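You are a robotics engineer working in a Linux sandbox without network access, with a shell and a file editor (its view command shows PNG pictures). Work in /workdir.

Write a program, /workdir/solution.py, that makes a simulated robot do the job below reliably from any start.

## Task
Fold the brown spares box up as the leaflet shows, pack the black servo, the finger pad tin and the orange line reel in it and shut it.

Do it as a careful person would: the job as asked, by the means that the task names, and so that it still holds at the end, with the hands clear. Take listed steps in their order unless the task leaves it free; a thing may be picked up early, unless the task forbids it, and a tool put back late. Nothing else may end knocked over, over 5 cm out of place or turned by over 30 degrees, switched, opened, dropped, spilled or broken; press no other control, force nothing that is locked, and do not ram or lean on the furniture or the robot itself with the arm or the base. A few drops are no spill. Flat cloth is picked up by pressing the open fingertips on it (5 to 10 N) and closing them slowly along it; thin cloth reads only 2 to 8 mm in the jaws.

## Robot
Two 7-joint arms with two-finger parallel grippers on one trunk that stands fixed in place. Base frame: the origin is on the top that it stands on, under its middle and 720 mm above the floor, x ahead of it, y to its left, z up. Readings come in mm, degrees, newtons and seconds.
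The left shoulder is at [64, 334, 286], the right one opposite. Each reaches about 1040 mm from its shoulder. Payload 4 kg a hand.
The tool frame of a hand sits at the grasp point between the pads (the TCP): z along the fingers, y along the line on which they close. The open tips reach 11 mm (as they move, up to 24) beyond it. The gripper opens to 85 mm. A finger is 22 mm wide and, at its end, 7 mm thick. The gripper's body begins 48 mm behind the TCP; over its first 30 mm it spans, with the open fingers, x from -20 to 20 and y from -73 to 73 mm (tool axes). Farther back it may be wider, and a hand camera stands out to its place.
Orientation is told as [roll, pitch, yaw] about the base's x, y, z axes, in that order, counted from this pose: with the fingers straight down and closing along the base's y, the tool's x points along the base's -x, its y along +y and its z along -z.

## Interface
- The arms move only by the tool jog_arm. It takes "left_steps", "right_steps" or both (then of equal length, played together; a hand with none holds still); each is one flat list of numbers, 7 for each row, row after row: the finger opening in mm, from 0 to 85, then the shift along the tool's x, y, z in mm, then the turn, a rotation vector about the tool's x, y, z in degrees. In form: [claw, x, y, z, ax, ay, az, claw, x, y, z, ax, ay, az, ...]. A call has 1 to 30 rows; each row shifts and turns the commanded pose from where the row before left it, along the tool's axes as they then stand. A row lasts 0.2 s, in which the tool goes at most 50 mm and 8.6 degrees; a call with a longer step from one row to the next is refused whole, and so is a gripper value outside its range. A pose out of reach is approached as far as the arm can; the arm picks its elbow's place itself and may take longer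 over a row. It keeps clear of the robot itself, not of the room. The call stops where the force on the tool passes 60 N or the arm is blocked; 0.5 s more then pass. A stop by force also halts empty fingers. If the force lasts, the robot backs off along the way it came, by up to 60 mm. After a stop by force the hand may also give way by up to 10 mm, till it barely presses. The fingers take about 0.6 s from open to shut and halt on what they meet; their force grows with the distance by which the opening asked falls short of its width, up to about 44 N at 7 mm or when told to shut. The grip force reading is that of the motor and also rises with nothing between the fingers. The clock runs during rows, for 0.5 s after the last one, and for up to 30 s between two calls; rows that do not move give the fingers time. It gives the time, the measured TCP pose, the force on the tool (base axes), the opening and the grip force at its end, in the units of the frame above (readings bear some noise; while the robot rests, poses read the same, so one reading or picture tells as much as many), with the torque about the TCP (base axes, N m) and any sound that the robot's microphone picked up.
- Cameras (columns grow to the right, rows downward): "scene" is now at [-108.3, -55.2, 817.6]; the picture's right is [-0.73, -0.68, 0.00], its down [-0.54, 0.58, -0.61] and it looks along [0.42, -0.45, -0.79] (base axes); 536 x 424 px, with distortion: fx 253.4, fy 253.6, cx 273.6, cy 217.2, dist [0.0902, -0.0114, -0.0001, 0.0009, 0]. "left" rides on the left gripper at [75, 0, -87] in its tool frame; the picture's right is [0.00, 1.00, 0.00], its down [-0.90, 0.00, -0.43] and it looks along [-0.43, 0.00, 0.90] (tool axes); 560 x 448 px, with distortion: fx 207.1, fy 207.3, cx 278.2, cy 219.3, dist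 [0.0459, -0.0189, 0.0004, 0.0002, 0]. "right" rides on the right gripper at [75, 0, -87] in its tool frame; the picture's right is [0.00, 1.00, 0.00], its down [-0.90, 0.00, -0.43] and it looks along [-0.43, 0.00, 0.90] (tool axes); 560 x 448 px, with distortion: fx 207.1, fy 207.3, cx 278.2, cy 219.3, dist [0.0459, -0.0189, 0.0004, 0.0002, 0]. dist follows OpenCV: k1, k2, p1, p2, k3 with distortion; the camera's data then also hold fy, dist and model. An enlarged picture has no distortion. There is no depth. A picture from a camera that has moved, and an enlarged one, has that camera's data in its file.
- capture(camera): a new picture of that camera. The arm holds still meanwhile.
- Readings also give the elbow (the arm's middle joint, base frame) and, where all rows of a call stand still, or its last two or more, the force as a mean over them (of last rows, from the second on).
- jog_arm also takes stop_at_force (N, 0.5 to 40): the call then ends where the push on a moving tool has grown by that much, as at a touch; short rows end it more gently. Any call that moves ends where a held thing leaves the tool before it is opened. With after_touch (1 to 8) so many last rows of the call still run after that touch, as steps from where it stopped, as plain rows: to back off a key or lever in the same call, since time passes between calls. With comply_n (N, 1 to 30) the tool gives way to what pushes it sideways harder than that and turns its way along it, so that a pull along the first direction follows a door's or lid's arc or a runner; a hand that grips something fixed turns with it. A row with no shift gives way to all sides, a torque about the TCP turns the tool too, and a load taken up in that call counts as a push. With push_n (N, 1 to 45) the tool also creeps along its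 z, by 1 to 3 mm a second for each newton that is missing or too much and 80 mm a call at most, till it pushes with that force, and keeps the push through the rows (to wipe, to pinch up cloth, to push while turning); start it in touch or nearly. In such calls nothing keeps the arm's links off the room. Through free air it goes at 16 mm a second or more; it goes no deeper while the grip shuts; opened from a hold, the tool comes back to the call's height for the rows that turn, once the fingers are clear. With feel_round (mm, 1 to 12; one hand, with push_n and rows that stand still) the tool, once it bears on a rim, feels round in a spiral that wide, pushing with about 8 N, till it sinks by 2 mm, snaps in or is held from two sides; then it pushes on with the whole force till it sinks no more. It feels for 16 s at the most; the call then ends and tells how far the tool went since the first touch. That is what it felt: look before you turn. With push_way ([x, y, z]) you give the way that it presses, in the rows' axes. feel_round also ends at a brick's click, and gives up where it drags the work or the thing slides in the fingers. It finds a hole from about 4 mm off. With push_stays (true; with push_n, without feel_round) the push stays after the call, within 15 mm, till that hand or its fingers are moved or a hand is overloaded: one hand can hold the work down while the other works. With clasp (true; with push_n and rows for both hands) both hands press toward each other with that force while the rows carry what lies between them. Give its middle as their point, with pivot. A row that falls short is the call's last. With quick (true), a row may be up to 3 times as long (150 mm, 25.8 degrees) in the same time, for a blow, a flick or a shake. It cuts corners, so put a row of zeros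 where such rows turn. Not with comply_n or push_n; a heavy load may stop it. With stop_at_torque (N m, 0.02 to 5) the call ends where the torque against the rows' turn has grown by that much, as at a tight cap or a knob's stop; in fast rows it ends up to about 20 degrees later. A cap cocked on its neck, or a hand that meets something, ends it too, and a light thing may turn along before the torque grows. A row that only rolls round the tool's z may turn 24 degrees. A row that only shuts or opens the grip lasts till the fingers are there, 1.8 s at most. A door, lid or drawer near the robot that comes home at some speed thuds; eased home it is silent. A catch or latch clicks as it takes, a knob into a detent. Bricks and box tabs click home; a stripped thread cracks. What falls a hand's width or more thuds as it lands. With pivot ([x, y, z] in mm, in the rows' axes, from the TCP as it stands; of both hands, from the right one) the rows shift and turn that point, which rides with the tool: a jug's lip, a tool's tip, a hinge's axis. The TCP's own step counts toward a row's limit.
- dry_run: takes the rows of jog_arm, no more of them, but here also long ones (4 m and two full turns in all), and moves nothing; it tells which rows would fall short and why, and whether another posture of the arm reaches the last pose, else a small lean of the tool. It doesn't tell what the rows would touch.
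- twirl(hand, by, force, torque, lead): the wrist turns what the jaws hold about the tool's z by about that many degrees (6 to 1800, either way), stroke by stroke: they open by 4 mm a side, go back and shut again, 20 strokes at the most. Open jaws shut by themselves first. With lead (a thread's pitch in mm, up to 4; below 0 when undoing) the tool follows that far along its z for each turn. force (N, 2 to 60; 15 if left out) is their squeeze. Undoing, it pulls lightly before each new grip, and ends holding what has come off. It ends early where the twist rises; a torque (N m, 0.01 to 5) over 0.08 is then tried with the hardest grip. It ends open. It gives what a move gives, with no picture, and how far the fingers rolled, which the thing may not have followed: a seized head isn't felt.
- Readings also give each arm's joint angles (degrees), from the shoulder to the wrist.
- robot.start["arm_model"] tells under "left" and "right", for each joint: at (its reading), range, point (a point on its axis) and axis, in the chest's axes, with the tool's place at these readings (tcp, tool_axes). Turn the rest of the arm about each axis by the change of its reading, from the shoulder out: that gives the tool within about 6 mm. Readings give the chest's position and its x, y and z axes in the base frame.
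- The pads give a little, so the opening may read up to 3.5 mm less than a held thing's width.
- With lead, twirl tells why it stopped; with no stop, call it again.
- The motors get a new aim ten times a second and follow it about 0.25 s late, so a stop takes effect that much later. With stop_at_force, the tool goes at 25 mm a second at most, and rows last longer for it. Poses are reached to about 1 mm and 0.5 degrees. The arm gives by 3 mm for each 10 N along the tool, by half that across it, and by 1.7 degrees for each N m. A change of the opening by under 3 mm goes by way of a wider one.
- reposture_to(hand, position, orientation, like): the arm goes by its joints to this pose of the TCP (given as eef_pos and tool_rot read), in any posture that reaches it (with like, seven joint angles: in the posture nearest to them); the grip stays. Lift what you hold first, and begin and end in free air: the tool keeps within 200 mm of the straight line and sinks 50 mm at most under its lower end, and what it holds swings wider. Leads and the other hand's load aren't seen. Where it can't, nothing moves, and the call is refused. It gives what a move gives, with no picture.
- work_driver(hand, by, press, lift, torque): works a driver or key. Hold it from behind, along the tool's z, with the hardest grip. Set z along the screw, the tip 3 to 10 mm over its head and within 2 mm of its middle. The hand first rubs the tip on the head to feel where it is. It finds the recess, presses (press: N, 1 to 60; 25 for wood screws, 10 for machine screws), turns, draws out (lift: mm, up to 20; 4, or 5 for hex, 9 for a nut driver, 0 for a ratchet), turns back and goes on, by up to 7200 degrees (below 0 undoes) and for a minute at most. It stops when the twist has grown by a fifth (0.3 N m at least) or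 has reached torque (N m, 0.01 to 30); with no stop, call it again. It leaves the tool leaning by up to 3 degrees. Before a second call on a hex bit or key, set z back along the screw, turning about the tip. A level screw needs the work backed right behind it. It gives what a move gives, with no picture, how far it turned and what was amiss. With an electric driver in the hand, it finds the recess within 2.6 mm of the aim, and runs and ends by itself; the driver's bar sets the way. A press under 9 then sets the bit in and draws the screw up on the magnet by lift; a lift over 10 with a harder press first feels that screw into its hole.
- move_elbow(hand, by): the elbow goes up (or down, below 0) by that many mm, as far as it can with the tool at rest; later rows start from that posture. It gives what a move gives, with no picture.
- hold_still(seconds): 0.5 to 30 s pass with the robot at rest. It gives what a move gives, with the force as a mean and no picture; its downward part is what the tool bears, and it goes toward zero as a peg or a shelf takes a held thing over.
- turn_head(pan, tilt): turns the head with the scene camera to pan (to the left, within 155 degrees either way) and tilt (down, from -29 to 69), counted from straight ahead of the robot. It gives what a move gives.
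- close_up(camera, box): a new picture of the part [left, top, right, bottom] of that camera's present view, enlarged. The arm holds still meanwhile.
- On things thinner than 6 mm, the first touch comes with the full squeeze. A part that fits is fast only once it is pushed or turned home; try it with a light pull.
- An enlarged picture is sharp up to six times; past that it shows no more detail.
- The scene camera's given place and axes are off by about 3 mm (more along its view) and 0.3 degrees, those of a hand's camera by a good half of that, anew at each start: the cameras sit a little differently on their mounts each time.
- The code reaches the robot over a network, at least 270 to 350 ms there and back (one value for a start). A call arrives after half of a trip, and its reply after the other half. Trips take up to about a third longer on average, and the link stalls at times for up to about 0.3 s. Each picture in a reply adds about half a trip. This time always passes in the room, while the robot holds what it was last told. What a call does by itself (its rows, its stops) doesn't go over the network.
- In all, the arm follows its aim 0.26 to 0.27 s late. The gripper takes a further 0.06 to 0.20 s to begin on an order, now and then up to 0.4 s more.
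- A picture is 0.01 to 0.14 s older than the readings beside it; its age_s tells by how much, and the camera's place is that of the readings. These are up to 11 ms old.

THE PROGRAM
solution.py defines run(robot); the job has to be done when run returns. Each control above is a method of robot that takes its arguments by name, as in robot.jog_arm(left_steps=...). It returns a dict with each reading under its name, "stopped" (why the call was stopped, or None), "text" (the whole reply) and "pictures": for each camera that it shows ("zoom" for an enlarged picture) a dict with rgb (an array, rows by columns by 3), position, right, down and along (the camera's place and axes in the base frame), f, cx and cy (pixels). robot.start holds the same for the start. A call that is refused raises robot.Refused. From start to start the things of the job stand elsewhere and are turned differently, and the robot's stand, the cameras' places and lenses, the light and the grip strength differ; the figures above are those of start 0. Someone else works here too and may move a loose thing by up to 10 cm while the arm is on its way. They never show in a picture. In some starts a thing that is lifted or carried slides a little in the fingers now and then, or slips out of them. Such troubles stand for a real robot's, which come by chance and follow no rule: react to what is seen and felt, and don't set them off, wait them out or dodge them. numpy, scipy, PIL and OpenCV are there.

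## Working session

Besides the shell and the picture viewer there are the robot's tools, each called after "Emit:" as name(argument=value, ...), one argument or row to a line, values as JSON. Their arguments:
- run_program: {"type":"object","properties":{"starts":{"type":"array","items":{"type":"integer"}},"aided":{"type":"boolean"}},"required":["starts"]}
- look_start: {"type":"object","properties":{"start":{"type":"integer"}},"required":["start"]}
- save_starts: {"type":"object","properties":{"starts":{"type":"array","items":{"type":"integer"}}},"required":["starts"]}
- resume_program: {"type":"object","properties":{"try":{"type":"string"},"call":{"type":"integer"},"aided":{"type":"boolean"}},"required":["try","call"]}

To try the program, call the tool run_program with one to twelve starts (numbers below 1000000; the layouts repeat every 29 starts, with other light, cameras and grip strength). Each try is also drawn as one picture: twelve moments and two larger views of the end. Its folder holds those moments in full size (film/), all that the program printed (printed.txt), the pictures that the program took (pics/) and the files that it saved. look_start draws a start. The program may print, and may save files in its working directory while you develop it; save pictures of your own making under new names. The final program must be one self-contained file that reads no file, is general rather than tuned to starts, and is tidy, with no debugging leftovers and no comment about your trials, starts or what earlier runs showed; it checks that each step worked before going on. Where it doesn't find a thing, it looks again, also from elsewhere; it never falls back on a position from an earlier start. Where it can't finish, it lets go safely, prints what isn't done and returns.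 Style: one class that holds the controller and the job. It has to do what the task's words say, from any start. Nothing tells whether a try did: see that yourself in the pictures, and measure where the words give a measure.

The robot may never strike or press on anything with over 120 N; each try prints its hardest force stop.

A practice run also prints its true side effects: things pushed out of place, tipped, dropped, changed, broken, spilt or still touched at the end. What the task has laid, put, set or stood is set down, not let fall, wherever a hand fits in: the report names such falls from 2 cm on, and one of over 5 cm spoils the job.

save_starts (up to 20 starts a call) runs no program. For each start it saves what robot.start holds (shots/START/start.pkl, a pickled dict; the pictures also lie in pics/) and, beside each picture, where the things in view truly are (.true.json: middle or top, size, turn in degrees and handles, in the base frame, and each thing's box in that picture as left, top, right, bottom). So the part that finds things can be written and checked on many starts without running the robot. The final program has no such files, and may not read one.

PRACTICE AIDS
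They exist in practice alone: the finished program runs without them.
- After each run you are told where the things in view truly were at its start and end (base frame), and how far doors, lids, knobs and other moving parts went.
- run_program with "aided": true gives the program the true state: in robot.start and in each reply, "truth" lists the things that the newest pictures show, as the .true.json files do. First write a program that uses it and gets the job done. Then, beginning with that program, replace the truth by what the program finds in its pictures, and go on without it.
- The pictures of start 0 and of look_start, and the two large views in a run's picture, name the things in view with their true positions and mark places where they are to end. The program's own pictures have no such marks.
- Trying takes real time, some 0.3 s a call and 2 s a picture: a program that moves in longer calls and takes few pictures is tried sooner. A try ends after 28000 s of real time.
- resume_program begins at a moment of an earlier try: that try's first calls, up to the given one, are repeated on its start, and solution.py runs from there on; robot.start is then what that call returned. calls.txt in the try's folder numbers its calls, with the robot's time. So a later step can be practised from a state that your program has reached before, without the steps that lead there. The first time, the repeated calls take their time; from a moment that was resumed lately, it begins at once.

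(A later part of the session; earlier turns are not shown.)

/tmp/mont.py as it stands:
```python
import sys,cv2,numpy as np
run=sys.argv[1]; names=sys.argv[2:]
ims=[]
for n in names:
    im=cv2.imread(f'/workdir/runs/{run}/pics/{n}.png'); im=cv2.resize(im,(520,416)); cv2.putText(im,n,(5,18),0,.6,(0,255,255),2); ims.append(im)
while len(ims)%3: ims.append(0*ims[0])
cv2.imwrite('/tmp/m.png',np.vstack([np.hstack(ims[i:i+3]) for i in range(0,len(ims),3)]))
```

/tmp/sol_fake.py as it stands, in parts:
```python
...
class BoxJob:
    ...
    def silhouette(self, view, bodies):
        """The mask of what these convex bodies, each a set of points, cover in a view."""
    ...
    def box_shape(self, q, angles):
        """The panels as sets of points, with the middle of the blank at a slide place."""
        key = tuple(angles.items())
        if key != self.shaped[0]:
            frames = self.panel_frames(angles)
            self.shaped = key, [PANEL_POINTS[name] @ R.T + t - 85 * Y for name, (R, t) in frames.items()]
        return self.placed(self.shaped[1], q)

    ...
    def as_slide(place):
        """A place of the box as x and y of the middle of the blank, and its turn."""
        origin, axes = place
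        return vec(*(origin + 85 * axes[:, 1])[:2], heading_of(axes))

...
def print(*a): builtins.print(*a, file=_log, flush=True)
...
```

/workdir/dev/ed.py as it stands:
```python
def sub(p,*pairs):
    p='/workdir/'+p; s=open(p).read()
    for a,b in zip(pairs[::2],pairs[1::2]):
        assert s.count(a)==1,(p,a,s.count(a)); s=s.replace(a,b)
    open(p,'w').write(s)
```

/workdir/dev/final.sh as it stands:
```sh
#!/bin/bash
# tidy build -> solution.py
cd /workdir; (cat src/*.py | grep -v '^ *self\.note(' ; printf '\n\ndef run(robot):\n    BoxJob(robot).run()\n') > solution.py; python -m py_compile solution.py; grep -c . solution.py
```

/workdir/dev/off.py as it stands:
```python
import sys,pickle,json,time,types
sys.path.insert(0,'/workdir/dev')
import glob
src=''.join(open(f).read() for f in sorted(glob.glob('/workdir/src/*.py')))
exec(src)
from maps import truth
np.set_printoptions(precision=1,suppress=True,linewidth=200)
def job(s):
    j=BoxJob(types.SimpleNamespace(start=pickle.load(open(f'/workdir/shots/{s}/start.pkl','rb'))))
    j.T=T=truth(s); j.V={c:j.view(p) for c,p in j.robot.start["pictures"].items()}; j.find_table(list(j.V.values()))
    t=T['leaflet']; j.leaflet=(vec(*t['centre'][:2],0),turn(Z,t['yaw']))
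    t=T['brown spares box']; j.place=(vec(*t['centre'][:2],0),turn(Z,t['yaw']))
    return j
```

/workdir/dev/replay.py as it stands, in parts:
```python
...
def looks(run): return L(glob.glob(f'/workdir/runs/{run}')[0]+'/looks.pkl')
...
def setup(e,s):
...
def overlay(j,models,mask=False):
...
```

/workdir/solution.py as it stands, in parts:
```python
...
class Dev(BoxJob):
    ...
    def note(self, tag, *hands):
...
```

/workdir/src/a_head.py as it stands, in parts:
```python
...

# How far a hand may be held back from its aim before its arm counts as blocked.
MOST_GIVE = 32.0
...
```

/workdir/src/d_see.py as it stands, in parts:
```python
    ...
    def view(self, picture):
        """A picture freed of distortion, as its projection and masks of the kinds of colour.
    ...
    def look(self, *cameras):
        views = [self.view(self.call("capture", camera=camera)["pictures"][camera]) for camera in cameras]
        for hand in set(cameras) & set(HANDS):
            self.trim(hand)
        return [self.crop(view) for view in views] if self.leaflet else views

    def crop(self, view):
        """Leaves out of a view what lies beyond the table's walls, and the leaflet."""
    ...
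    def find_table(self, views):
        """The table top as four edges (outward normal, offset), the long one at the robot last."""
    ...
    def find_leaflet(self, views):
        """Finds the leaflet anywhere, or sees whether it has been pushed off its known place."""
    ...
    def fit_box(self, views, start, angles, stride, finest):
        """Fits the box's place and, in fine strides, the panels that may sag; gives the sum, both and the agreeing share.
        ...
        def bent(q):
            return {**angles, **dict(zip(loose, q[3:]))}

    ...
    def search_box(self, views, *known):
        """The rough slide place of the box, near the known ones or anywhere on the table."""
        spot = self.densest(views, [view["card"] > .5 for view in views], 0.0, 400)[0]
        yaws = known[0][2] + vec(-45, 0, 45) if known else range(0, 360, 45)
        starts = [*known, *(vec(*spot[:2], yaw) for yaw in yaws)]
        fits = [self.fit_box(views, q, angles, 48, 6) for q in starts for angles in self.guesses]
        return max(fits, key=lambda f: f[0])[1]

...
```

```bash
cd /workdir; grep -n "def fit_box" -A112 src/d_see.py | cut -c1-170; sed -n 1,58p src/g_drag.py; sed -n 345,361p runs/076_start112/calls.txt | tr '\n' ';'
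```

```text
192:    def fit_box(self, views, start, angles, stride, finest):
193-        """Fits the box's place and, in fine strides, the panels that may sag; gives the sum, both and the agreeing share.
194-
195-        Patches of the card's colour that lie apart from the box do not count against it.
196-        """
197-        locked = TRAY if "front wall" in self.done else ()
198-        loose = [name for name in angles if name not in locked and stride < 10]
199-        scores, begun = [view["card"] for view in views], vec(*start, *(angles[name] for name in loose))
200-
201-        def bent(q):
202-            return {**angles, **dict(zip(loose, q[3:]))}
203-
204-        q, worth, _ = self.fit(views, scores, lambda q: self.box_shape(q, bent(q)), begun,
205-                               stride * vec(1, 1, .25, *[1.5] * len(loose)), finest / stride,
206-                               lambda q: 2 * np.square(q - begun)[3:].sum())
207-        shape = self.box_shape(q, bent(q))
208-        wrong = card = 0
209-        for view, score in zip(views, scores):
210-            mask, patches = self.silhouette(view, shape), cv2.connectedComponents(np.uint8(score > 0))[1]
211-            score = score * np.isin(patches, np.unique(patches * mask))
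212-            wrong, card = wrong + np.clip(score * (1 - 2.0 * mask), 0, 1).sum(), card + score.clip(0).sum()
213-        return worth, q[:3], bent(q), 1 - wrong / max(card, 1)
214-
215-    def search_box(self, views, *known):
216-        """The rough slide place of the box, near the known ones or anywhere on the table."""
217-        spot = self.densest(views, [view["card"] > .5 for view in views], 0.0, 400)[0]
218-        yaws = known[0][2] + vec(-45, 0, 45) if known else range(0, 360, 45)
219-        starts = [*known, *(vec(*spot[:2], yaw) for yaw in yaws)]
220-        fits = [self.fit_box(views, q, angles, 48, 6) for q in starts for angles in self.guesses]
221-        return max(fits, key=lambda f: f[0])[1]
222-
223-    def find_box(self, cameras, earlier=()):
224-        """Looks at the box, finds its place, and puts first the guess at its panels' angles that fits best; gives the views.
225-
226-        Where the outline does not agree with the pictures, the head looks too and the search goes wider.
227-        """
228-        views, q = [*earlier, *self.look(*cameras)], self.as_slide(self.place)
229-        for least in (.975, .94, .88):
230-            if least == .94:
231-                q = self.fit_box(views, q, self.guesses[0], 24, 3)[1]
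232-            if least == .88:
233-                self.face(self.place[0])
234-                views += self.look("scene")
235-                q = self.search_box(views, q)
236-            fits = [self.fit_box(views, q, angles, 4, .5) for angles in self.guesses]
237-            best = int(np.argmax([fit[0] + 250 * (k == 0) for k, fit in enumerate(fits)]))
238-            _, q, angles, agreed = fits[best]
239-            if agreed > least:
240-                self.relocate(q)
241-                self.angles = angles
242-                self.guesses.insert(0, self.guesses.pop(best))
243-                return views
244-        raise Setback("the box was not seen")
245-
246-    def relocate(self, q):
247-        """Takes a slide place as the place of the box; what lies in it has gone with it."""
248-        origin, axes = self.from_slide(q)
249-        for name in filter(self.is_inside, self.items):
250-            (centre, yaw), turned = self.items[name], axes @ self.place[1].T
251-            self.items[name] = origin + turned @ (centre - self.place[0]), yaw + heading_of(turned)
252-        self.place = origin, axes
253-
254-    def face(self, point):
255-        """Turns the head toward a point on the table."""
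256-        x, y, z = point - self.head
257-        self.call("turn_head", pan=float(np.clip(np.degrees(np.arctan2(y, x)), -120, 120)),
258-                  tilt=float(np.clip(np.degrees(np.arctan2(-z, np.hypot(x, y))), 35, 62)))
259-
260-    def item_shape(self, name, q, level):
261-        """A thing as convex bodies; of the tin only its top, as its side mirrors the table."""
262-        radius, height = ITEMS[name][1:]
263-        heights = (height,) if name == TIN else (0, height)
264-        if name == SERVO:
265-            outlines = [[(x, y) for x in (-a, a) for y in (b, c)] for a, b, c in SERVO_BLOCKS]
266-        else:
267-            outlines = [radius * CIRCLE]
268-        return self.placed([np.array([(x, y, level + z) for x, y in outline for z in heights]) for outline in outlines], q)
269-
270-    def beside(self, view, name):
271-        """The mask of the other things in a view."""
272-        return self.silhouette(view, [Z[None]] + [body for other, (centre, yaw) in self.items.items() if other != name
273-                                                  for body in self.item_shape(other, vec(*centre[:2], yaw), centre[2])])
274-
275-    def spot_item(self, name, views):
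276-        """Finds a thing roughly, by its colour; one that has fallen may lie upside down. Tells whether it was seen."""
277-        for k, (colour, enough) in enumerate(ITEM_COLOURS[name][:1 + (name in self.fallen)]):
278-            near = (self.place[0], 110) if name in self.packed else (self.fallen[name], 260) if k else (self.place[0], np.inf)
279-            marks = [view[colour] - 3.0 * (view["orange"] + view["purple"]) * (name == TIN) for view in views]
280-            if k:
281-                marks = [mark * (1 - self.beside(view, name)) - .6 * view["table"] for mark, view in zip(marks, views)]
282-            spot, share = self.densest(views, marks, ITEMS[name][2], 45, 4.0, near)
283-            if name in self.items:
284-                known, there = self.densest(views, marks, ITEMS[name][2], 45, 4.0, (self.items[name][0], 35))
285-                spot = known if there > max(enough, .6 * share) else spot
286-            if share > enough:
287-                self.items[name] = spot + CARD * self.on_card(spot) * Z, self.items.get(name, (None, 0.0))[1]
288-                return True
289-        return False
290-
291-    def find_item(self, name, views):
292-        """Finds a thing in close views and fits its outline; tells whether it was seen."""
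293-        if not self.spot_item(name, views):
294-            return False
295-        spot = self.items[name][0]
296-        grounds = [view["ground"] | view["green"] & (name == TIN) for view in views]
297-        scores = [(view["seen"] > ground + self.beside(view, name)) * 1.0 - ground for view, ground in zip(views, grounds)]
298-
299-        def off_label(q):
300-            label = self.placed([SERVO_LABEL + spot[2] * Z], q)
301-            return 5 * sum(np.count_nonzero(view["purple"] > self.silhouette(view, label)) for view in views if name == SERVO)
302-
303-        fits = [self.fit(views, scores, lambda q: self.item_shape(name, q, spot[2]), vec(*spot[:2], yaw),
304-                         (4, 4, 12 * (name == SERVO)), .1, off_label) for yaw in (range(0, 360, 45) if name == SERVO else [0])]

    # ------------------------------------------------------------------ sliding the blank

    @staticmethod
    def as_slide(place):
        """A place of the box as x and y of the middle of the blank, and its turn."""
        origin, axes = place
        return vec(*(origin + 85 * axes[:, 1])[:2], heading_of(axes))

    @staticmethod
    def from_slide(q):
        axes = turn(Z, q[..., 2].ravel()).reshape(*q.shape[:-1], 3, 3)
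        return q * (1, 1, 0) - 85 * axes[..., 1], axes

    def rim(self, angles, spacing=30):
        """Points along the edges of all panels, in the box frame."""
        points = []
        for name, (R, t) in self.panel_frames(angles).items():
            outline = np.array([(x, y, CARD / 2) for x, y in PANELS[name][3]])
            for a, b in zip(outline, np.roll(outline, 1, 0)):
                points += list(np.linspace(a, b, int(np.linalg.norm(b - a) / spacing) + 1, endpoint=False) @ R.T + t)
        return np.array(points)

    def blank_gap(self, q, rim):
        """Least distance of the blank, at these slide places, from the leaflet, the table's edges and the trunk."""
        origin, axes = self.from_slide(q)
        points = origin[..., None, :] + rim @ np.swapaxes(axes, -1, -2)
        trunk = np.where(rim[:, 2] > 5, self.trunk_gap(points) + 8, 99)
        edges = (self.table_gaps(points) + (0, 0, 0, 80)).min(-1)
        return np.minimum.reduce([self.leaflet_gap(points), edges, trunk]).min(-1)

    def slide_path(self, start, goal, done):
        """Slide places that lead the blank to its goal, clear of the room, and how much clearance they lack."""
        rim, t, rng = self.rim(self.angles_after(done), 45), np.linspace(0, 1, 25), np.random.default_rng(3)
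        goal = vec(*goal[:2], start[2] + wrap(goal[2] - start[2]))
        ends = self.blank_gap(np.array([start, goal]), rim)
        rise = np.linalg.norm((goal - start) * (1, 1, 3)) / 8
        need = np.minimum.reduce([ends[0] - 2 + rise * t, ends[1] - 2 + rise * (1 - t), 0 * t + 25])
        bumps = np.stack([np.interp(t, (0, .25, .75, 1), weights) for weights in ((0, 1, 0, 0), (0, 0, 1, 0))], 1)
        line, bend = start + t[:, None] * (goal - start), np.zeros((1, 2, 3))
        for spread in (1, .5, .25, 0):
            q = line + bumps @ bend
            lack = np.maximum(need - self.blank_gap(q, rim), 0).max(1)
            k = np.argmin(lack + np.linalg.norm(np.diff(q, axis=1) * (1, 1, 3), axis=2).sum(1) / 25)
            if lack[k] < 1:
                break
            noise = rng.normal(size=(60, 1, 3)) + .6 * rng.normal(size=(60, 2, 3))
            noise[0] = 0
            bend = bend[k] + spread * noise * (45, 45, 10 * bool(done))
        return q[k], lack[k]

    def spaced(self, path):
        """A slide path in even, short stretches."""
        length = np.r_[0, np.cumsum(self.travel(path[:-1], path[1:]))]
        marks = np.linspace(0, length[-1], int(length[-1] / 24) + 2)
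        return np.stack([np.interp(marks, length, column) for column in path.T], 1)

    def handles(self, done):
345 863.2 s capture;346 880.9 s jog_arm;347 882.1 s move_elbow;348 886.2 s jog_arm;349 889.4 s move_elbow;350 892.9 s jog_arm;351 894.5 s move_elbow;352 897.9 s jog_arm;353 899.2 s move_elbow;354 900.6 s move_elbow;355 904.8 s jog_arm;356 906.4 s move_elbow;357 906.8 s capture;358 910.0 s jog_arm;359 911.7 s move_elbow;360 912.8 s jog_arm;361 913.1 s capture;
```

```bash
cd /workdir; cat dev/replay.py | head -60; grep -n "def look" -A22 dev/devjob.py | head -50; python /tmp/mont.py 076_start112 $(ls runs/076_start112/pics | grep png | sed 's/.png//' | awk -F_ '$1>=0' | sed -n '1,0p') 2>/dev/null; ls runs/076_start112/pics | grep png | sed -n '95,112p' | tr '\n' ' '
```

```text
"""offline replay of looks: L(path), setup(entry,start) -> job with .views; overlay(j,views,[(q,angles,colour)])"""
import os; os.environ['OMP_NUM_THREADS']=os.environ['OPENBLAS_NUM_THREADS']='1'
import sys; sys.path.insert(0,'/workdir/dev')
from off import *
SH=lambda n: ''.join(w[0] for w in n.split()).upper() if ' ' in n else n
def L(p):
    f=open(p,'rb'); o=[]
    while 1:
        try:o.append(pickle.load(f))
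        except EOFError: return o
def looks(run): return L(glob.glob(f'/workdir/runs/{run}')[0]+'/looks.pkl')
_base={}
def setup(e,s):
    n,kind,shots,state,args,T,tp=e
    if s%29 not in _base: _base[s%29]=pickle.load(open(f'/workdir/shots/{s%29}/start.pkl','rb'))
    j=BoxJob(types.SimpleNamespace(start=_base[s%29])); j.__dict__.update({k:v for k,v in state.items() if k not in('radii',)}); j.aim={h:Aim(*x) for h,x in j.aim.items()}
    j.views=[]; j.pics=[]
    for p,r in shots:
        j.reply=r; p={**p,'rgb':cv2.imdecode(p['rgb'],1)}; j.pics.append(p); j.views.append(j.crop(j.view(p)))
    j.T,j.tp=T,tp; j.true={k:v['now'] for k,v in T.items() if 'now' in v and k in PANELS}
    return j
def overlay(j,models,mask=False):
    out=[]
    for p,v in zip(j.pics,j.views):
        lens=np.array([(p['f'],0,p['cx']),(0,p.get('fy',p['f']),p['cy']),(0,0,1)])
        im=cv2.undistort(p['rgb'],lens,vec(*p.get('dist',(0,)*5)))[...,::-1].copy()
        if mask: im=(im*.45+np.stack([60*(v['card']==0),110*(v['card']<0),140*(v['card']>0)],-1)).astype(np.uint8)
        for q,angles,col in models:
            for name,(R,t) in j.panel_frames(angles).items():
                o=np.array([(x,y,1.5) for x,y in PANELS[name][3]]); o=np.concatenate([np.linspace(a,b,8) for a,b in zip(o,np.roll(o,-1,0))])
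                u,w,d=j.project(v,j.placed([o@R.T+t-85*Y],q)[0]); ok=d>10
                if ok.sum()>1: cv2.polylines(im,[(16*np.c_[u,w][ok]).astype(np.int32)],False,col,1,cv2.LINE_AA,4)
        out.append(cv2.resize(im,(560,448)))
    return np.hstack(out)
def from_pics(run,s,names,poses=None):
    """job with views from a final-build run; hand poses from the hand pictures among names (or poses)"""
    j=job(s%29); d=f'/workdir/runs/{run}/pics/'; j.reply=dict(j.reply); P={}
    for n in list(names)+list(poses or []):
        p=json.load(open(d+n+'.json')); p['rgb']=cv2.imread(d+n+'.png')[...,::-1].copy(); P[n]=p; h=n.split('_')[1]
        if h in HANDS:
            y=vec(*p['right']); dn,al=vec(*p['down']),vec(*p['along']); x=-.9*dn-.43*al; z=-.43*dn+.9*al
            R=np.stack([unit(x),y,unit(z)],1); t=vec(*p['position'])-R@vec(75,0,-87)
            j.reply[h+'_eef_pos']=t; j.reply[h+'_tool_rot']=Rotation.from_matrix(R@DOWN).as_euler('xyz',degrees=True); j.reply[h+'_gripper_width']=0.
            j.reply[h+'_elbow']=j.posture(h,t,R)[1]
    j.pics=[P[n] for n in names]; j.views=[j.crop(j.view(p)) for p in j.pics]
    return j
75:    def look(self, *cameras):
76-        return [] if self.fake else BoxJob.look(self, *cameras)
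77-
78-    def find_box(self, cameras, earlier=()):
79-        if self.fake:
80-            self.guesses = self.guesses[:1]; self.angles = dict(self.guesses[0]); self.reply['time'] += .6 * len(cameras); return []
81-        was, n, state = self.as_slide(self.place), self.ncall, pickle.loads(pickle.dumps(self.state()))
82-        try:
83-            views = BoxJob.find_box(self, cameras, earlier)
84-        finally:
85-            self.log_look('box', len(cameras) + (self.ncall - n > len(cameras)), state, cameras)
86-        s = f"{self.ncall} {self.reply['time']:.0f}   box {self.as_slide(self.place)} moved {self.travel(was, self.as_slide(self.place)):.1f}" + ' WIDE' * (self.ncall - n > len(cameras))
87-        if hasattr(self, 'tp'):
88-            e = (self.place[0] - self.tp[0]) @ self.tp[1]; a = wrap(heading_of(self.place[1]) - heading_of(self.tp[1]))
89-            off = {k: (round(v), round(self.T[k]['now'])) for k, v in self.angles.items() if k in self.T and abs(v - self.T[k]['now']) > 7}
90-            s += f" err {e[:2]} {a:.1f} " + ' '.join(f'{SHORT(k)}{v[0]}/{v[1]}' for k, v in off.items())
91-            if OVERRIDE and (np.linalg.norm(e) > 7 or abs(a) > 2.5): self.place = self.tp; s += ' OVERRIDDEN'
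92-        else: s += ' ' + ' '.join(f'{SHORT(k)}{v:.0f}' for k, v in self.angles.items() if abs(v - state['angles'].get(k, 0)) > 3)
93-        print(s); return views
94-
95-    def spot_item(self, name, views):
96-        return False if self.fake else BoxJob.spot_item(self, name, views)
97-
453_right.png 455_scene.png 458_right.png 460_right.png 462_right.png 468_right.png 474_left.png 475_right.png 477_scene.png 486_scene.png 487_left.png 488_right.png 490_scene.png 496_scene.png 497_left.png 498_right.png 500_scene.png 504_scene.png 
```

```bash
cd /workdir; cat > /tmp/cardn.py <<'E'
import sys; sys.path.insert(0,'/workdir/dev')
from replay import *
def cardsum(j,q,angles):
    shape=j.box_shape(q,angles); c=0
    for v in j.views:
        score=v['card']; mask,patches=j.silhouette(v,shape),cv2.connectedComponents(np.uint8(score>0))[1]
        c+=(score*np.isin(patches,np.unique(patches*mask))).clip(0).sum()
    return c
for run,s in (('076_start112',112),('076_start100',100),('076_start107',107)):
    out=[]
    for e in looks(run):
        if e[1]!='box' or len(e[4][0])!=1 or s==112 and e[0]>362: continue
        j=setup(e,s); j.views=j.views[:1]; j.pics=j.pics[:1]
        out.append((e[0],int(cardsum(j,j.as_slide(j.place),j.guesses[0]))))
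        if s==112 and e[0]==357:
            cv2.imwrite('/tmp/m.png',np.hstack([overlay(j,[(j.as_slide(j.place),j.guesses[0],(0,0,255))],m) for m in (False,True)])); print(j.aim['right'].p)
    print(run,out)
E
timeout 100 python /tmp/cardn.py
```

```text
[303.1 235.9 110.2]
076_start112 [(64, 30313), (70, 48797), (106, 68140), (112, 73617), (143, 71776), (149, 73819), (229, 69439), (235, 71207), (321, 45462), (327, 45535), (357, 733), (361, 0)]
076_start100 [(10, 99000), (14, 107476), (50, 30570), (56, 68590), (88, 70959), (94, 70755), (120, 66129), (126, 70348), (171, 66161), (177, 68542)]
076_start107 [(18, 135283), (22, 130583), (73, 70239), (79, 73420), (107, 71129), (113, 70936), (174, 67512), (180, 71680)]
```

View /tmp/m.png

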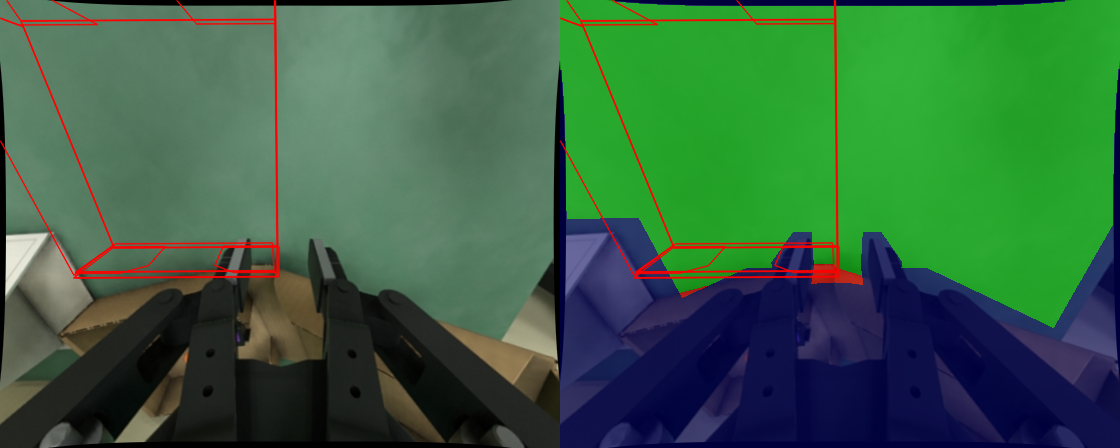

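```bash
cd /workdir; python - <<'E'
import sys
sys.path.insert(0,'dev')
from ed import sub
sub('src/d_see.py', "return worth, q[:3], bent(q), 1 - wrong / max(card, 1)", "return worth, q[:3], bent(q), 1 - wrong / card if card > LEAST_CARD else 0.0",
"""        views, q = [*earlier, *self.look(*cameras)], self.as_slide(self.place)
""", """        views = [*earlier, *self.look(*cameras)]
        q = known = self.as_slide(self.place)
""",
"q = self.fit_box(views, q, self.guesses[0], 24, 3)[1]", "q = self.fit_box(views, known, self.guesses[0], 24, 3)[1]",
"q = self.search_box(views, q)\n", "q = self.search_box(views, known, q)\n")
sub('src/a_head.py', "# How far a hand may be held back", """# How many pixels of card it takes to tell where the box is.
LEAST_CARD = 3000

# How far a hand may be held back""")
E
cat > /tmp/surv.py <<'E'
import sys; sys.path.insert(0,'/workdir/dev')
from replay import *
for s in (25,15,20,3,9,1):
    j=job(s); views=[j.view(p) for p in j.robot.start['pictures'].values()]
    j.find_table(views); j.find_leaflet(views); views=[j.crop(v) for v in views]
    print(s,[int(v['card'].clip(0).sum()) for v in views])
E
timeout 100 python /tmp/surv.py; bash dev/final.sh; awk 'length>140' solution.py | wc -l; python -m pyflakes solution.py 2>&1 | head; wc -l solution.py; grep -c "note(" solution.py
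```

```text
25 [7072, 372, 15]
15 [6766, 23804, 39413]
20 [7542, 9655, 32333]
3 [8017, 22658, 30326]
9 [7117, 732, 36280]
1 [8120, 485, 39441]
1757
0
python3.13: No module named pyflakes
1991 solution.py
0
```

```bash
cd /workdir; sed -i 's/^LEAST_CARD = 3000/LEAST_CARD = 1000/' src/a_head.py; bash dev/final.sh; cp solution.py old/final_078.py; tail -12 solution.py
```

```text
1757
                self.barred, self.scores = [], {}
        self.attempt(self.withdraw)
        if trouble:
            left = [name for names in STAGES for name in names if name not in self.done]
            loose = [name for name in ITEMS if name not in self.packed]
            print(f"Not finished, as {trouble}. Not folded: {', '.join(left) or 'nothing'}. Not packed: {', '.join(loose) or 'nothing'}.")
        else:
            print("The box is folded, packed and shut.")


def run(robot):
    BoxJob(robot).run()
```

Emit:
run_program(
  starts=[113,114,115,116,117,118,119,120,121,122,123,124],
)

```text
start 113: the program ran to its end; ended at 762 s after 321 calls; force stops 0; side effects: none; picture: runs/078_start113/film.png
truly, at the start (base frame, mm): brown spares box middle [306.0, -320.0, 2.0], turned 54.0 degrees; black servo middle [420.0, -565.0, 10.0], turned -48.0 degrees; brown spares box inside top [305.0, -319.0, 3.0], turned 54.0 degrees; finger pad tin middle [281.0, -540.0, 10.0], turned -85.0 degrees; orange line reel middle [494.0, -511.0, 10.0], turned 144.0 degrees; leaflet middle [470.0, -71.0, 133.0], turned -45.0 degrees; brown spares box right back ear middle [276.0, -155.0, 2.0], turned to 0.0 degrees (shut 90.0, open 0.0); brown spares box right side middle [374.0, -225.0, 2.0], turned to 0.0 degrees (shut 90.0, open 0.0); brown spares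 box right lid wing middle [173.0, -93.0, 2.0], turned to 0.0 degrees (shut 90.0, open 0.0); brown spares box back wall middle [208.0, -249.0, 2.0], turned to -0.0 degrees (shut 90.0, open 0.0); brown spares box right front ear middle [473.0, -297.0, 2.0], turned to -0.0 degrees (shut 90.0, open 0.0); brown spares box lid middle [114.0, -181.0, 2.0], turned to 0.0 degrees (shut 90.0, open 0.0); brown spares box left front ear middle [338.0, -485.0, 2.0], turned to -0.0 degrees (shut 90.0, open 0.0); brown spares box front wall middle [405.0, -390.0, 2.0], turned to -0.0 degrees (shut 90.0, open 0.0); brown spares box left side middle [238.0, -414.0, 2.0], turned to 0.0 degrees (shut 90.0, open 0.0); brown spares box lid flap middle [23.0, -116.0, 2.0], turned to 0.0 degrees (shut 90.0, open 0.0)
truly, at the end (base frame, mm): leaflet middle [470.0, -71.0, 133.0], turned -45.0 degrees; brown spares box left side middle [330.0, -432.0, 26.0], turned to 89.6 degrees (shut 90.0, open 0.0); brown spares box back wall middle [298.0, -302.0, 26.0], turned to 87.6 degrees (shut 90.0, open 0.0); brown spares box wall top middle [459.0, -405.0, 51.0], turned to 88.9 degrees (shut 90.0, open 0.0); brown spares box inner wall middle [455.0, -403.0, 27.0], turned to 90.2 degrees (shut 90.0, open 0.0); brown spares box lid middle [374.0, -351.0, 48.0], turned to 94.3 degrees (shut 90.0, open 0.0); brown spares box right side middle [429.0, -278.0, 26.0], turned to 89.6 degrees (shut 90.0, open 0.0)
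truly, parts that move: brown spares box right back ear turns from 90 (shut) to 0 (open) degrees: 0 at the start, -77.2 to 152.7 on the way, 89.4 at the end; brown spares box right side turns from 90 (shut) to 0 (open) degrees: 0 at the start, 0 to 160.8 on the way, 89.6 at the end; brown spares box right lid wing turns from 90 (shut) to 0 (open) degrees: 0 at the start, 0 to 172 on the way, 98.6 at the end; brown spares box back wall turns from 90 (shut) to 0 (open) degrees: -0 at the start, -1.3 to 90.5 on the way, 87.6 at the end; brown spares box right front ear turns from 90 (shut) to 0 (open) degrees: -0 at the start, -77.2 to 145.9 on the way, 89.6 at the end; brown spares box lid turns from 90 (shut) to 0 (open) degrees: 0 at the start, -7.3 to 94.3 on the way, 94.3 at the end; brown spares box left front ear turns from 90 (shut) to 0 (open) degrees: -0 at the start, -77.1 to 152.6 on the way, 89.6 at the end; brown spares box front wall turns from 90 (shut) to 0 (open) degrees: -0 at the start, -0.1 to 91.2 on the way, 89.4 at the end
The box is folded, packed and shut.

start 114: the program ran to its end; ended at 802 s after 343 calls; force stops 0; side effects: none; picture: runs/078_start114/film.png
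truly, at the start (base frame, mm): brown spares box middle [275.0, -396.0, 2.0], turned 76.0 degrees; black servo middle [494.0, -643.0, 10.0], turned 160.0 degrees; brown spares box inside top [274.0, -396.0, 3.0], turned 76.0 degrees; finger pad tin middle [543.0, -478.0, 10.0], turned -59.0 degrees; orange line reel middle [586.0, -366.0, 10.0], turned -113.0 degrees; leaflet middle [440.0, -32.0, 133.0], turned -45.0 degrees; brown spares box right front ear middle [421.0, -312.0, 2.0], turned to -0.0 degrees (shut 90.0, open 0.0); brown spares box inner wall middle [447.0, -437.0, 2.0], turned to 0.0 degrees (shut 90.0, open 0.0); brown spares box wall top middle [420.0, -431.0, 2.0], turned to -0.0 degrees (shut 90.0, open 0.0); brown spares box front wall middle [393.0, -424.0, 2.0], turned to -0.0 degrees (shut 90.0, open 0.0); brown spares box right side middle [302.0, -283.0, 2.0], turned to 0.0 degrees (shut 90.0, open 0.0); brown spares box left front ear middle [367.0, -537.0, 2.0], turned to -0.0 degrees (shut 90.0, open 0.0); brown spares box left side middle [248.0, -509.0, 2.0], turned to 0.0 degrees (shut 90.0, open 0.0); brown spares box right back ear middle [185.0, -255.0, 2.0], turned to 0.0 degrees (shut 90.0, open 0.0); brown spares box back wall middle [157.0, -368.0, 2.0], turned to -0.0 degrees (shut 90.0, open 0.0)
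truly, at the end (base frame, mm): brown spares box middle [383.0, -334.0, 2.0], turned 51.0 degrees; brown spares box inside top [382.0, -333.0, 3.0], turned 51.0 degrees; leaflet middle [440.0, -32.0, 133.0], turned -45.0 degrees; brown spares box back wall middle [308.0, -272.0, 26.0], turned to 87.6 degrees (shut 90.0, open 0.0); brown spares box left side middle [325.0, -405.0, 26.0], turned to 89.5 degrees (shut 90.0, open 0.0); brown spares box wall top middle [456.0, -393.0, 51.0], turned to 85.3 degrees (shut 90.0, open 0.0); brown spares box inner wall middle [453.0, -391.0, 27.0], turned to 93.8 degrees (shut 90.0, open 0.0); brown spares box right lid wing middle [433.0, -266.0, 29.0], turned to 98.5 degrees (shut 90.0, open 0.0); brown spares box lid middle [378.0, -329.0, 48.0], turned to 94.2 degrees (shut 90.0, open 0.0); brown spares box right side middle [442.0, -263.0, 26.0], turned to 89.7 degrees (shut 90.0, open 0.0)
truly, parts that move: brown spares box right front ear turns from 90 (shut) to 0 (open) degrees: -0 at the start, -59.6 to 150.4 on the way, 89.6 at the end; brown spares box inner wall turns from 90 (shut) to 0 (open) degrees: 0 at the start, 0 to 109.9 on the way, 93.8 at the end; brown spares box wall top turns from 90 (shut) to 0 (open) degrees: -0 at the start, -0 to 96.4 on the way, 85.3 at the end; brown spares box front wall turns from 90 (shut) to 0 (open) degrees: -0 at the start, -0 to 90.6 on the way, 89.4 at the end; brown spares box right side turns from 90 (shut) to 0 (open) degrees: 0 at the start, -0.1 to 155.1 on the way, 89.7 at the end; brown spares box left front ear turns from 90 (shut) to 0 (open) degrees: -0 at the start, -77.3 to 152.6 on the way, 89.6 at the end; brown spares box left side turns from 90 (shut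) to 0 (open) degrees: 0 at the start, 0 to 160.9 on the way, 89.5 at the end; brown spares box right back ear turns from 90 (shut) to 0 (open) degrees: 0 at the start, -50.9 to 150.2 on the way, 89.4 at the end
The box is folded, packed and shut.

start 115: the program ran to its end; ended at 709 s after 323 calls; force stops 0; side effects: none; picture: runs/078_start115/film.png
truly, at the start (base frame, mm): brown spares box middle [271.0, -289.0, 2.0], turned 51.0 degrees; black servo middle [452.0, -433.0, 10.0], turned -166.0 degrees; brown spares box inside top [270.0, -288.0, 3.0], turned 51.0 degrees; finger pad tin middle [336.0, -542.0, 10.0], turned 69.0 degrees; orange line reel middle [517.0, -495.0, 10.0], turned -101.0 degrees; brown spares box right front ear middle [439.0, -275.0, 2.0], turned to -0.0 degrees (shut 90.0, open 0.0); leaflet middle [411.0, -31.0, 133.0], turned -49.0 degrees; brown spares box inner wall middle [409.0, -399.0, 2.0], turned to 0.0 degrees (shut 90.0, open 0.0); brown spares box wall top middle [388.0, -382.0, 2.0], turned to -0.0 degrees (shut 90.0, open 0.0); brown spares box front wall middle [366.0, -365.0, 2.0], turned to -0.0 degrees (shut 90.0, open 0.0); brown spares box right side middle [344.0, -198.0, 2.0], turned to 0.0 degrees (shut 90.0, open 0.0); brown spares box left front ear middle [295.0, -456.0, 2.0], turned to -0.0 degrees (shut 90.0, open 0.0); brown spares box right back ear middle [249.0, -123.0, 2.0], turned to 0.0 degrees (shut 90.0, open 0.0); brown spares box left side middle [199.0, -380.0, 2.0], turned to 0.0 degrees (shut 90.0, open 0.0); brown spares box right lid wing middle [149.0, -56.0, 2.0], turned to 0.0 degrees (shut 90.0, open 0.0); brown spares box back wall middle [176.0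, -214.0, 2.0], turned to -0.0 degrees (shut 90.0, open 0.0)
truly, at the end (base frame, mm): brown spares box middle [384.0, -332.0, 2.0], turned 57.0 degrees; leaflet middle [411.0, -31.0, 133.0], turned -49.0 degrees; brown spares box left side middle [334.0, -409.0, 26.0], turned to 89.6 degrees (shut 90.0, open 0.0); brown spares box wall top middle [462.0, -384.0, 51.0], turned to 81.7 degrees (shut 90.0, open 0.0); brown spares box front wall middle [465.0, -385.0, 26.0], turned to 89.5 degrees (shut 90.0, open 0.0); brown spares box inner wall middle [459.0, -382.0, 27.0], turned to 97.3 degrees (shut 90.0, open 0.0); brown spares box back wall middle [302.0, -279.0, 26.0], turned to 87.5 degrees (shut 90.0, open 0.0); brown spares box lid middle [378.0, -329.0, 48.0], turned to 93.7 degrees (shut 90.0, open 0.0); brown spares box right side middle [434.0, -256.0, 26.0], turned to 89.4 degrees (shut 90.0, open 0.0)
truly, parts that move: brown spares box right front ear turns from 90 (shut) to 0 (open) degrees: -0 at the start, -76.4 to 151 on the way, 89.6 at the end; brown spares box inner wall turns from 90 (shut) to 0 (open) degrees: 0 at the start, 0 to 109.5 on the way, 97.3 at the end; brown spares box wall top turns from 90 (shut) to 0 (open) degrees: -0 at the start, -0 to 97 on the way, 81.7 at the end; brown spares box front wall turns from 90 (shut) to 0 (open) degrees: -0 at the start, -0 to 91 on the way, 89.5 at the end; brown spares box right side turns from 90 (shut) to 0 (open) degrees: 0 at the start, 0 to 160.6 on the way, 89.4 at the end; brown spares box left front ear turns from 90 (shut) to 0 (open) degrees: -0 at the start, -78 to 151.1 on the way, 89.6 at the end; brown spares box right back ear turns from 90 (shut) to 0 (open) degrees: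 0 at the start, -76.4 to 154.2 on the way, 89.6 at the end; brown spares box left side turns from 90 (shut) to 0 (open) degrees: 0 at the start, 0 to 161.1 on the way, 89.6 at the end
The box is folded, packed and shut.

start 116: the program ran to its end; ended at 757 s after 315 calls; force stops 0; side effects: none; picture: runs/078_start116/film.png
truly, at the start (base frame, mm): brown spares box middle [274.0, -395.0, 2.0], turned 76.0 degrees; black servo middle [477.0, -571.0, 10.0], turned -32.0 degrees; brown spares box inside top [272.0, -394.0, 3.0], turned 76.0 degrees; finger pad tin middle [426.0, -644.0, 10.0], turned 170.0 degrees; orange line reel middle [608.0, -422.0, 10.0], turned 155.0 degrees; leaflet middle [529.0, -107.0, 133.0], turned -44.0 degrees; brown spares box left side middle [247.0, -507.0, 2.0], turned to 0.0 degrees (shut 90.0, open 0.0); brown spares box left front ear middle [366.0, -536.0, 2.0], turned to -0.0 degrees (shut 90.0, open 0.0); brown spares box left back ear middle [130.0, -479.0, 2.0], turned to 0.0 degrees (shut 90.0, open 0.0); brown spares box right front ear middle [420.0, -311.0, 2.0], turned to -0.0 degrees (shut 90.0, open 0.0); brown spares box right side middle [301.0, -282.0, 2.0], turned to 0.0 degrees (shut 90.0, open 0.0)
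truly, at the end (base frame, mm): brown spares box middle [403.0, -343.0, 2.0], turned 60.0 degrees; brown spares box left side middle [357.0, -423.0, 26.0], turned to 89.5 degrees (shut 90.0, open 0.0); brown spares box wall top middle [484.0, -390.0, 51.0], turned to 86.0 degrees (shut 90.0, open 0.0); brown spares box inner wall middle [480.0, -389.0, 27.0], turned to 93.2 degrees (shut 90.0, open 0.0); brown spares box lid middle [397.0, -340.0, 48.0], turned to 94.0 degrees (shut 90.0, open 0.0); brown spares box back wall middle [318.0, -294.0, 26.0], turned to 87.6 degrees (shut 90.0, open 0.0); leaflet middle [529.0, -107.0, 133.0], turned -44.0 degrees; brown spares box right side middle [449.0, -264.0, 26.0], turned to 89.9 degrees (shut 90.0, open 0.0)
truly, parts that move: brown spares box left side turns from 90 (shut) to 0 (open) degrees: 0 at the start, -0.1 to 160.9 on the way, 89.5 at the end; brown spares box left front ear turns from 90 (shut) to 0 (open) degrees: -0 at the start, -77.4 to 149.7 on the way, 89.6 at the end; brown spares box left back ear turns from 90 (shut) to 0 (open) degrees: 0 at the start, -77.4 to 156.3 on the way, 89.5 at the end; brown spares box right front ear turns from 90 (shut) to 0 (open) degrees: -0 at the start, -77.8 to 154.8 on the way, 89.6 at the end; brown spares box right side turns from 90 (shut) to 0 (open) degrees: 0 at the start, 0 to 161 on the way, 89.9 at the end; brown spares box front wall turns from 90 (shut) to 0 (open) degrees: -0 at the start, -0.1 to 91 on the way, 89.4 at the end; brown spares box wall top turns from 90 (shut) to 0 (open) degrees: -0 at the start, -0 to 96.1 on the way, 86 at the end; brown spares box inner wall turns from 90 (shut) to 0 (open) degrees: 0 at the start, 0 to 109.8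 on the way, 93.2 at the end
The box is folded, packed and shut.

start 117: the program ran to its end; ended at 1180 s after 551 calls; force stops 4, the hardest at 68 N; side effects: none; picture: runs/078_start117/film.png
truly, at the start (base frame, mm): brown spares box middle [182.0, 86.0, 2.0], turned 17.0 degrees; black servo middle [147.0, -233.0, 10.0], turned -152.0 degrees; brown spares box inside top [182.0, 87.0, 3.0], turned 17.0 degrees; finger pad tin middle [56.0, -216.0, 10.0], turned -157.0 degrees; orange line reel middle [272.0, -225.0, 10.0], turned 97.0 degrees; brown spares box right front ear middle [328.0, 1.0, 2.0], turned to -0.0 degrees (shut 90.0, open 0.0); leaflet middle [523.0, 153.0, 133.0], turned -92.0 degrees; brown spares box inner wall middle [232.0, -84.0, 2.0], turned to 0.0 degrees (shut 90.0, open 0.0); brown spares box wall top middle [225.0, -57.0, 2.0], turned to -0.0 degrees (shut 90.0, open 0.0); brown spares box front wall middle [217.0, -31.0, 2.0], turned to -0.0 degrees (shut 90.0, open 0.0); brown spares box right side middle [294.0, 119.0, 2.0], turned to 0.0 degrees (shut 90.0, open 0.0); brown spares box left front ear middle [106.0, -65.0, 2.0], turned to -0.0 degrees (shut 90.0, open 0.0)
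truly, at the end (base frame, mm): brown spares box middle [249.0, -281.0, 2.0], turned 1.0 degrees; black servo middle [252.0, -235.0, 13.0], turned -10.0 degrees; brown spares box inside top [249.0, -279.0, 3.0], turned 1.0 degrees; finger pad tin middle [216.0, -290.0, 13.0], turned -113.0 degrees; orange line reel middle [299.0, -271.0, 13.0], turned 95.0 degrees; leaflet middle [523.0, 153.0, 133.0], turned -92.0 degrees; brown spares box wall top middle [251.0, -374.0, 50.0], turned to 95.0 degrees (shut 90.0, open 0.0); brown spares box front wall middle [251.0, -378.0, 26.0], turned to 89.5 degrees (shut 90.0, open 0.0); brown spares box inner wall middle [251.0, -371.0, 26.0], turned to 84.5 degrees (shut 90.0, open 0.0); brown spares box right side middle [340.0, -279.0, 26.0], turned to 91.4 degrees (shut 90.0, open 0.0); brown spares box lid flap middle [243.0, 56.0, 55.0], turned to 44.7 degrees (shut 90.0, open 0.0); brown spares box right lid wing middle [328.0, -44.0, 41.0], turned to 99.9 degrees (shut 90.0, open 0.0); brown spares box right back ear middle [312.0, -192.0, 25.0], turned to 102.5 degrees (shut 90.0, open 0.0); brown spares box lid middle [245.0, -45.0, 22.0], turned to 6.6 degrees (shut 90.0, open 0.0); brown spares box left side middle [158.0, -283.0, 26.0], turned to 89.8 degrees (shut 90.0, open 0.0); brown spares box left lid wing middle [161.0, -47.0, 41.0], turned to 100.8 degrees (shut 90.0, open 0.0)
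truly, parts that move: brown spares box right front ear turns from 90 (shut) to 0 (open) degrees: -0 at the start, -77.6 to 154.5 on the way, 89.6 at the end; brown spares box inner wall turns from 90 (shut) to 0 (open) degrees: 0 at the start, 0 to 110.3 on the way, 84.5 at the end; brown spares box wall top turns from 90 (shut) to 0 (open) degrees: -0 at the start, -0 to 97.1 on the way, 95 at the end; brown spares box front wall turns from 90 (shut) to 0 (open) degrees: -0 at the start, -0.1 to 90.9 on the way, 89.5 at the end; brown spares box right side turns from 90 (shut) to 0 (open) degrees: 0 at the start, 0 to 161 on the way, 91.4 at the end; brown spares box left front ear turns from 90 (shut) to 0 (open) degrees: -0 at the start, -78.4 to 158.4 on the way, 89.6 at the end; brown spares box left side turns from 90 (shut) to 0 (open) degrees: 0 at the start, 0 to 161.2 on the way, 89.8 at the end; brown spares box left back ear turns from 90 (shut) to 0 (open) degrees: 0 at the start, -78.4 to 149 on the way, 83.4 at the end
Not finished, as the box was not seen. Not folded: left back ear, back wall, lid. Not packed: nothing.

start 118: the program ran to its end; ended at 777 s after 326 calls; force stops 0; side effects: none; picture: runs/078_start118/film.png
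truly, at the start (base frame, mm): brown spares box middle [225.0, 120.0, 2.0], turned -5.0 degrees; black servo middle [64.0, -155.0, 10.0], turned 34.0 degrees; brown spares box inside top [225.0, 122.0, 3.0], turned -5.0 degrees; finger pad tin middle [166.0, -149.0, 10.0], turned -140.0 degrees; orange line reel middle [465.0, -87.0, 10.0], turned 90.0 degrees; leaflet middle [515.0, 276.0, 133.0], turned -86.0 degrees; brown spares box right side middle [341.0, 110.0, 2.0], turned to 0.0 degrees (shut 90.0, open 0.0); brown spares box right back ear middle [351.0, 231.0, 2.0], turned to 0.0 degrees (shut 90.0, open 0.0); brown spares box right front ear middle [330.0, -12.0, 2.0], turned to -0.0 degrees (shut 90.0, open 0.0); brown spares box right lid wing middle [351.0, 351.0, 2.0], turned to 0.0 degrees (shut 90.0, open 0.0); brown spares box inner wall middle [210.0, -56.0, 2.0], turned to 0.0 degrees (shut 90.0, open 0.0); brown spares box wall top middle [213.0, -29.0, 2.0], turned to -0.0 degrees (shut 90.0, open 0.0); brown spares box back wall middle [235.0, 241.0, 2.0], turned to -0.0 degrees (shut 90.0, open 0.0); brown spares box front wall middle [215.0, -1.0, 2.0], turned to -0.0 degrees (shut 90.0, open 0.0); brown spares box lid middle [245.0, 356.0, 2.0], turned to 0.0 degrees (shut 90.0, open 0.0)
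truly, at the end (base frame, mm): leaflet middle [515.0, 276.0, 133.0], turned -86.0 degrees; brown spares box wall top middle [317.0, -153.0, 51.0], turned to 88.1 degrees (shut 90.0, open 0.0); brown spares box front wall middle [317.0, -157.0, 26.0], turned to 89.4 degrees (shut 90.0, open 0.0); brown spares box inner wall middle [316.0, -149.0, 27.0], turned to 91.0 degrees (shut 90.0, open 0.0); brown spares box right side middle [400.0, -52.0, 26.0], turned to 89.2 degrees (shut 90.0, open 0.0); brown spares box back wall middle [300.0, 36.0, 26.0], turned to 89.3 degrees (shut 90.0, open 0.0); brown spares box lid middle [308.0, -55.0, 49.0], turned to 91.5 degrees (shut 90.0, open 0.0); brown spares box left lid wing middle [224.0, -65.0, 30.0], turned to 98.8 degrees (shut 90.0, open 0.0); brown spares box left side middle [217.0, -68.0, 26.0], turned to 89.4 degrees (shut 90.0, open 0.0)
truly, parts that move: brown spares box right side turns from 90 (shut) to 0 (open) degrees: 0 at the start, -0.1 to 161.6 on the way, 89.2 at the end; brown spares box right back ear turns from 90 (shut) to 0 (open) degrees: 0 at the start, -78.9 to 153.4 on the way, 89.5 at the end; brown spares box right front ear turns from 90 (shut) to 0 (open) degrees: -0 at the start, -78.9 to 151.4 on the way, 89.6 at the end; brown spares box right lid wing turns from 90 (shut) to 0 (open) degrees: 0 at the start, 0 to 172 on the way, 96.8 at the end; brown spares box inner wall turns from 90 (shut) to 0 (open) degrees: 0 at the start, 0 to 109.2 on the way, 91 at the end; brown spares box wall top turns from 90 (shut) to 0 (open) degrees: -0 at the start, -0 to 96.8 on the way, 88.1 at the end; brown spares box back wall turns from 90 (shut) to 0 (open) degrees: -0 at the start, -0.2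 to 90.5 on the way, 89.3 at the end; brown spares box front wall turns from 90 (shut) to 0 (open) degrees: -0 at the start, -0.1 to 90.8 on the way, 89.4 at the end
The box is folded, packed and shut.

start 119: the program ran to its end; ended at 1065 s after 444 calls; force stops 0; side effects: none; picture: runs/078_start119/film.png
truly, at the start (base frame, mm): brown spares box middle [233.0, 197.0, 2.0], turned -5.0 degrees; black servo middle [169.0, -198.0, 10.0], turned 165.0 degrees; brown spares box inside top [233.0, 199.0, 3.0], turned -5.0 degrees; finger pad tin middle [261.0, -74.0, 10.0], turned -125.0 degrees; orange line reel middle [399.0, -44.0, 10.0], turned 27.0 degrees; leaflet middle [490.0, 226.0, 133.0], turned -90.0 degrees; brown spares box right lid wing middle [359.0, 428.0, 2.0], turned to 0.0 degrees (shut 90.0, open 0.0); brown spares box right back ear middle [358.0, 308.0, 2.0], turned to 0.0 degrees (shut 90.0, open 0.0); tape roll middle [616.0, 550.0, 562.0], turned -90.0 degrees; brown spares box right front ear middle [338.0, 65.0, 2.0], turned to -0.0 degrees (shut 90.0, open 0.0); brown spares box inner wall middle [218.0, 21.0, 2.0], turned to 0.0 degrees (shut 90.0, open 0.0); brown spares box right side middle [348.0, 187.0, 2.0], turned to 0.0 degrees (shut 90.0, open 0.0); brown spares box lid middle [253.0, 434.0, 2.0], turned to 0.0 degrees (shut 90.0, open 0.0); brown spares box wall top middle [220.0, 49.0, 2.0], turned to -0.0 degrees (shut 90.0, open 0.0); brown spares box back wall middle [243.0, 318.0, 2.0], turned to -0.0 degrees (shut 90.0, open 0.0); brown spares box front wall middle [223.0, 76.0, 2.0], turned to -0.0 degrees (shut 90.0, open 0.0)
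truly, at the end (base frame, mm): leaflet middle [490.0, 226.0, 133.0], turned -90.0 degrees; brown spares box wall top middle [333.0, -288.0, 51.0], turned to 82.6 degrees (shut 90.0, open 0.0); brown spares box front wall middle [334.0, -292.0, 26.0], turned to 89.5 degrees (shut 90.0, open 0.0); brown spares box inner wall middle [333.0, -284.0, 27.0], turned to 96.5 degrees (shut 90.0, open 0.0); brown spares box lid flap middle [332.0, -280.0, 28.0], turned to 86.5 degrees (shut 90.0, open 0.0); brown spares box right side middle [408.0, -181.0, 26.0], turned to 89.8 degrees (shut 90.0, open 0.0); brown spares box right lid wing middle [400.0, -178.0, 30.0], turned to 99.1 degrees (shut 90.0, open 0.0); brown spares box lid middle [317.0, -189.0, 49.0], turned to 93.2 degrees (shut 90.0, open 0.0); brown spares box left lid wing middle [235.0, -206.0, 30.0], turned to 100.5 degrees (shut 90.0, open 0.0); brown spares box left side middle [227.0, -211.0, 26.0], turned to 89.4 degrees (shut 90.0, open 0.0); brown spares box back wall middle [301.0, -100.0, 26.0], turned to 87.5 degrees (shut 90.0, open 0.0)
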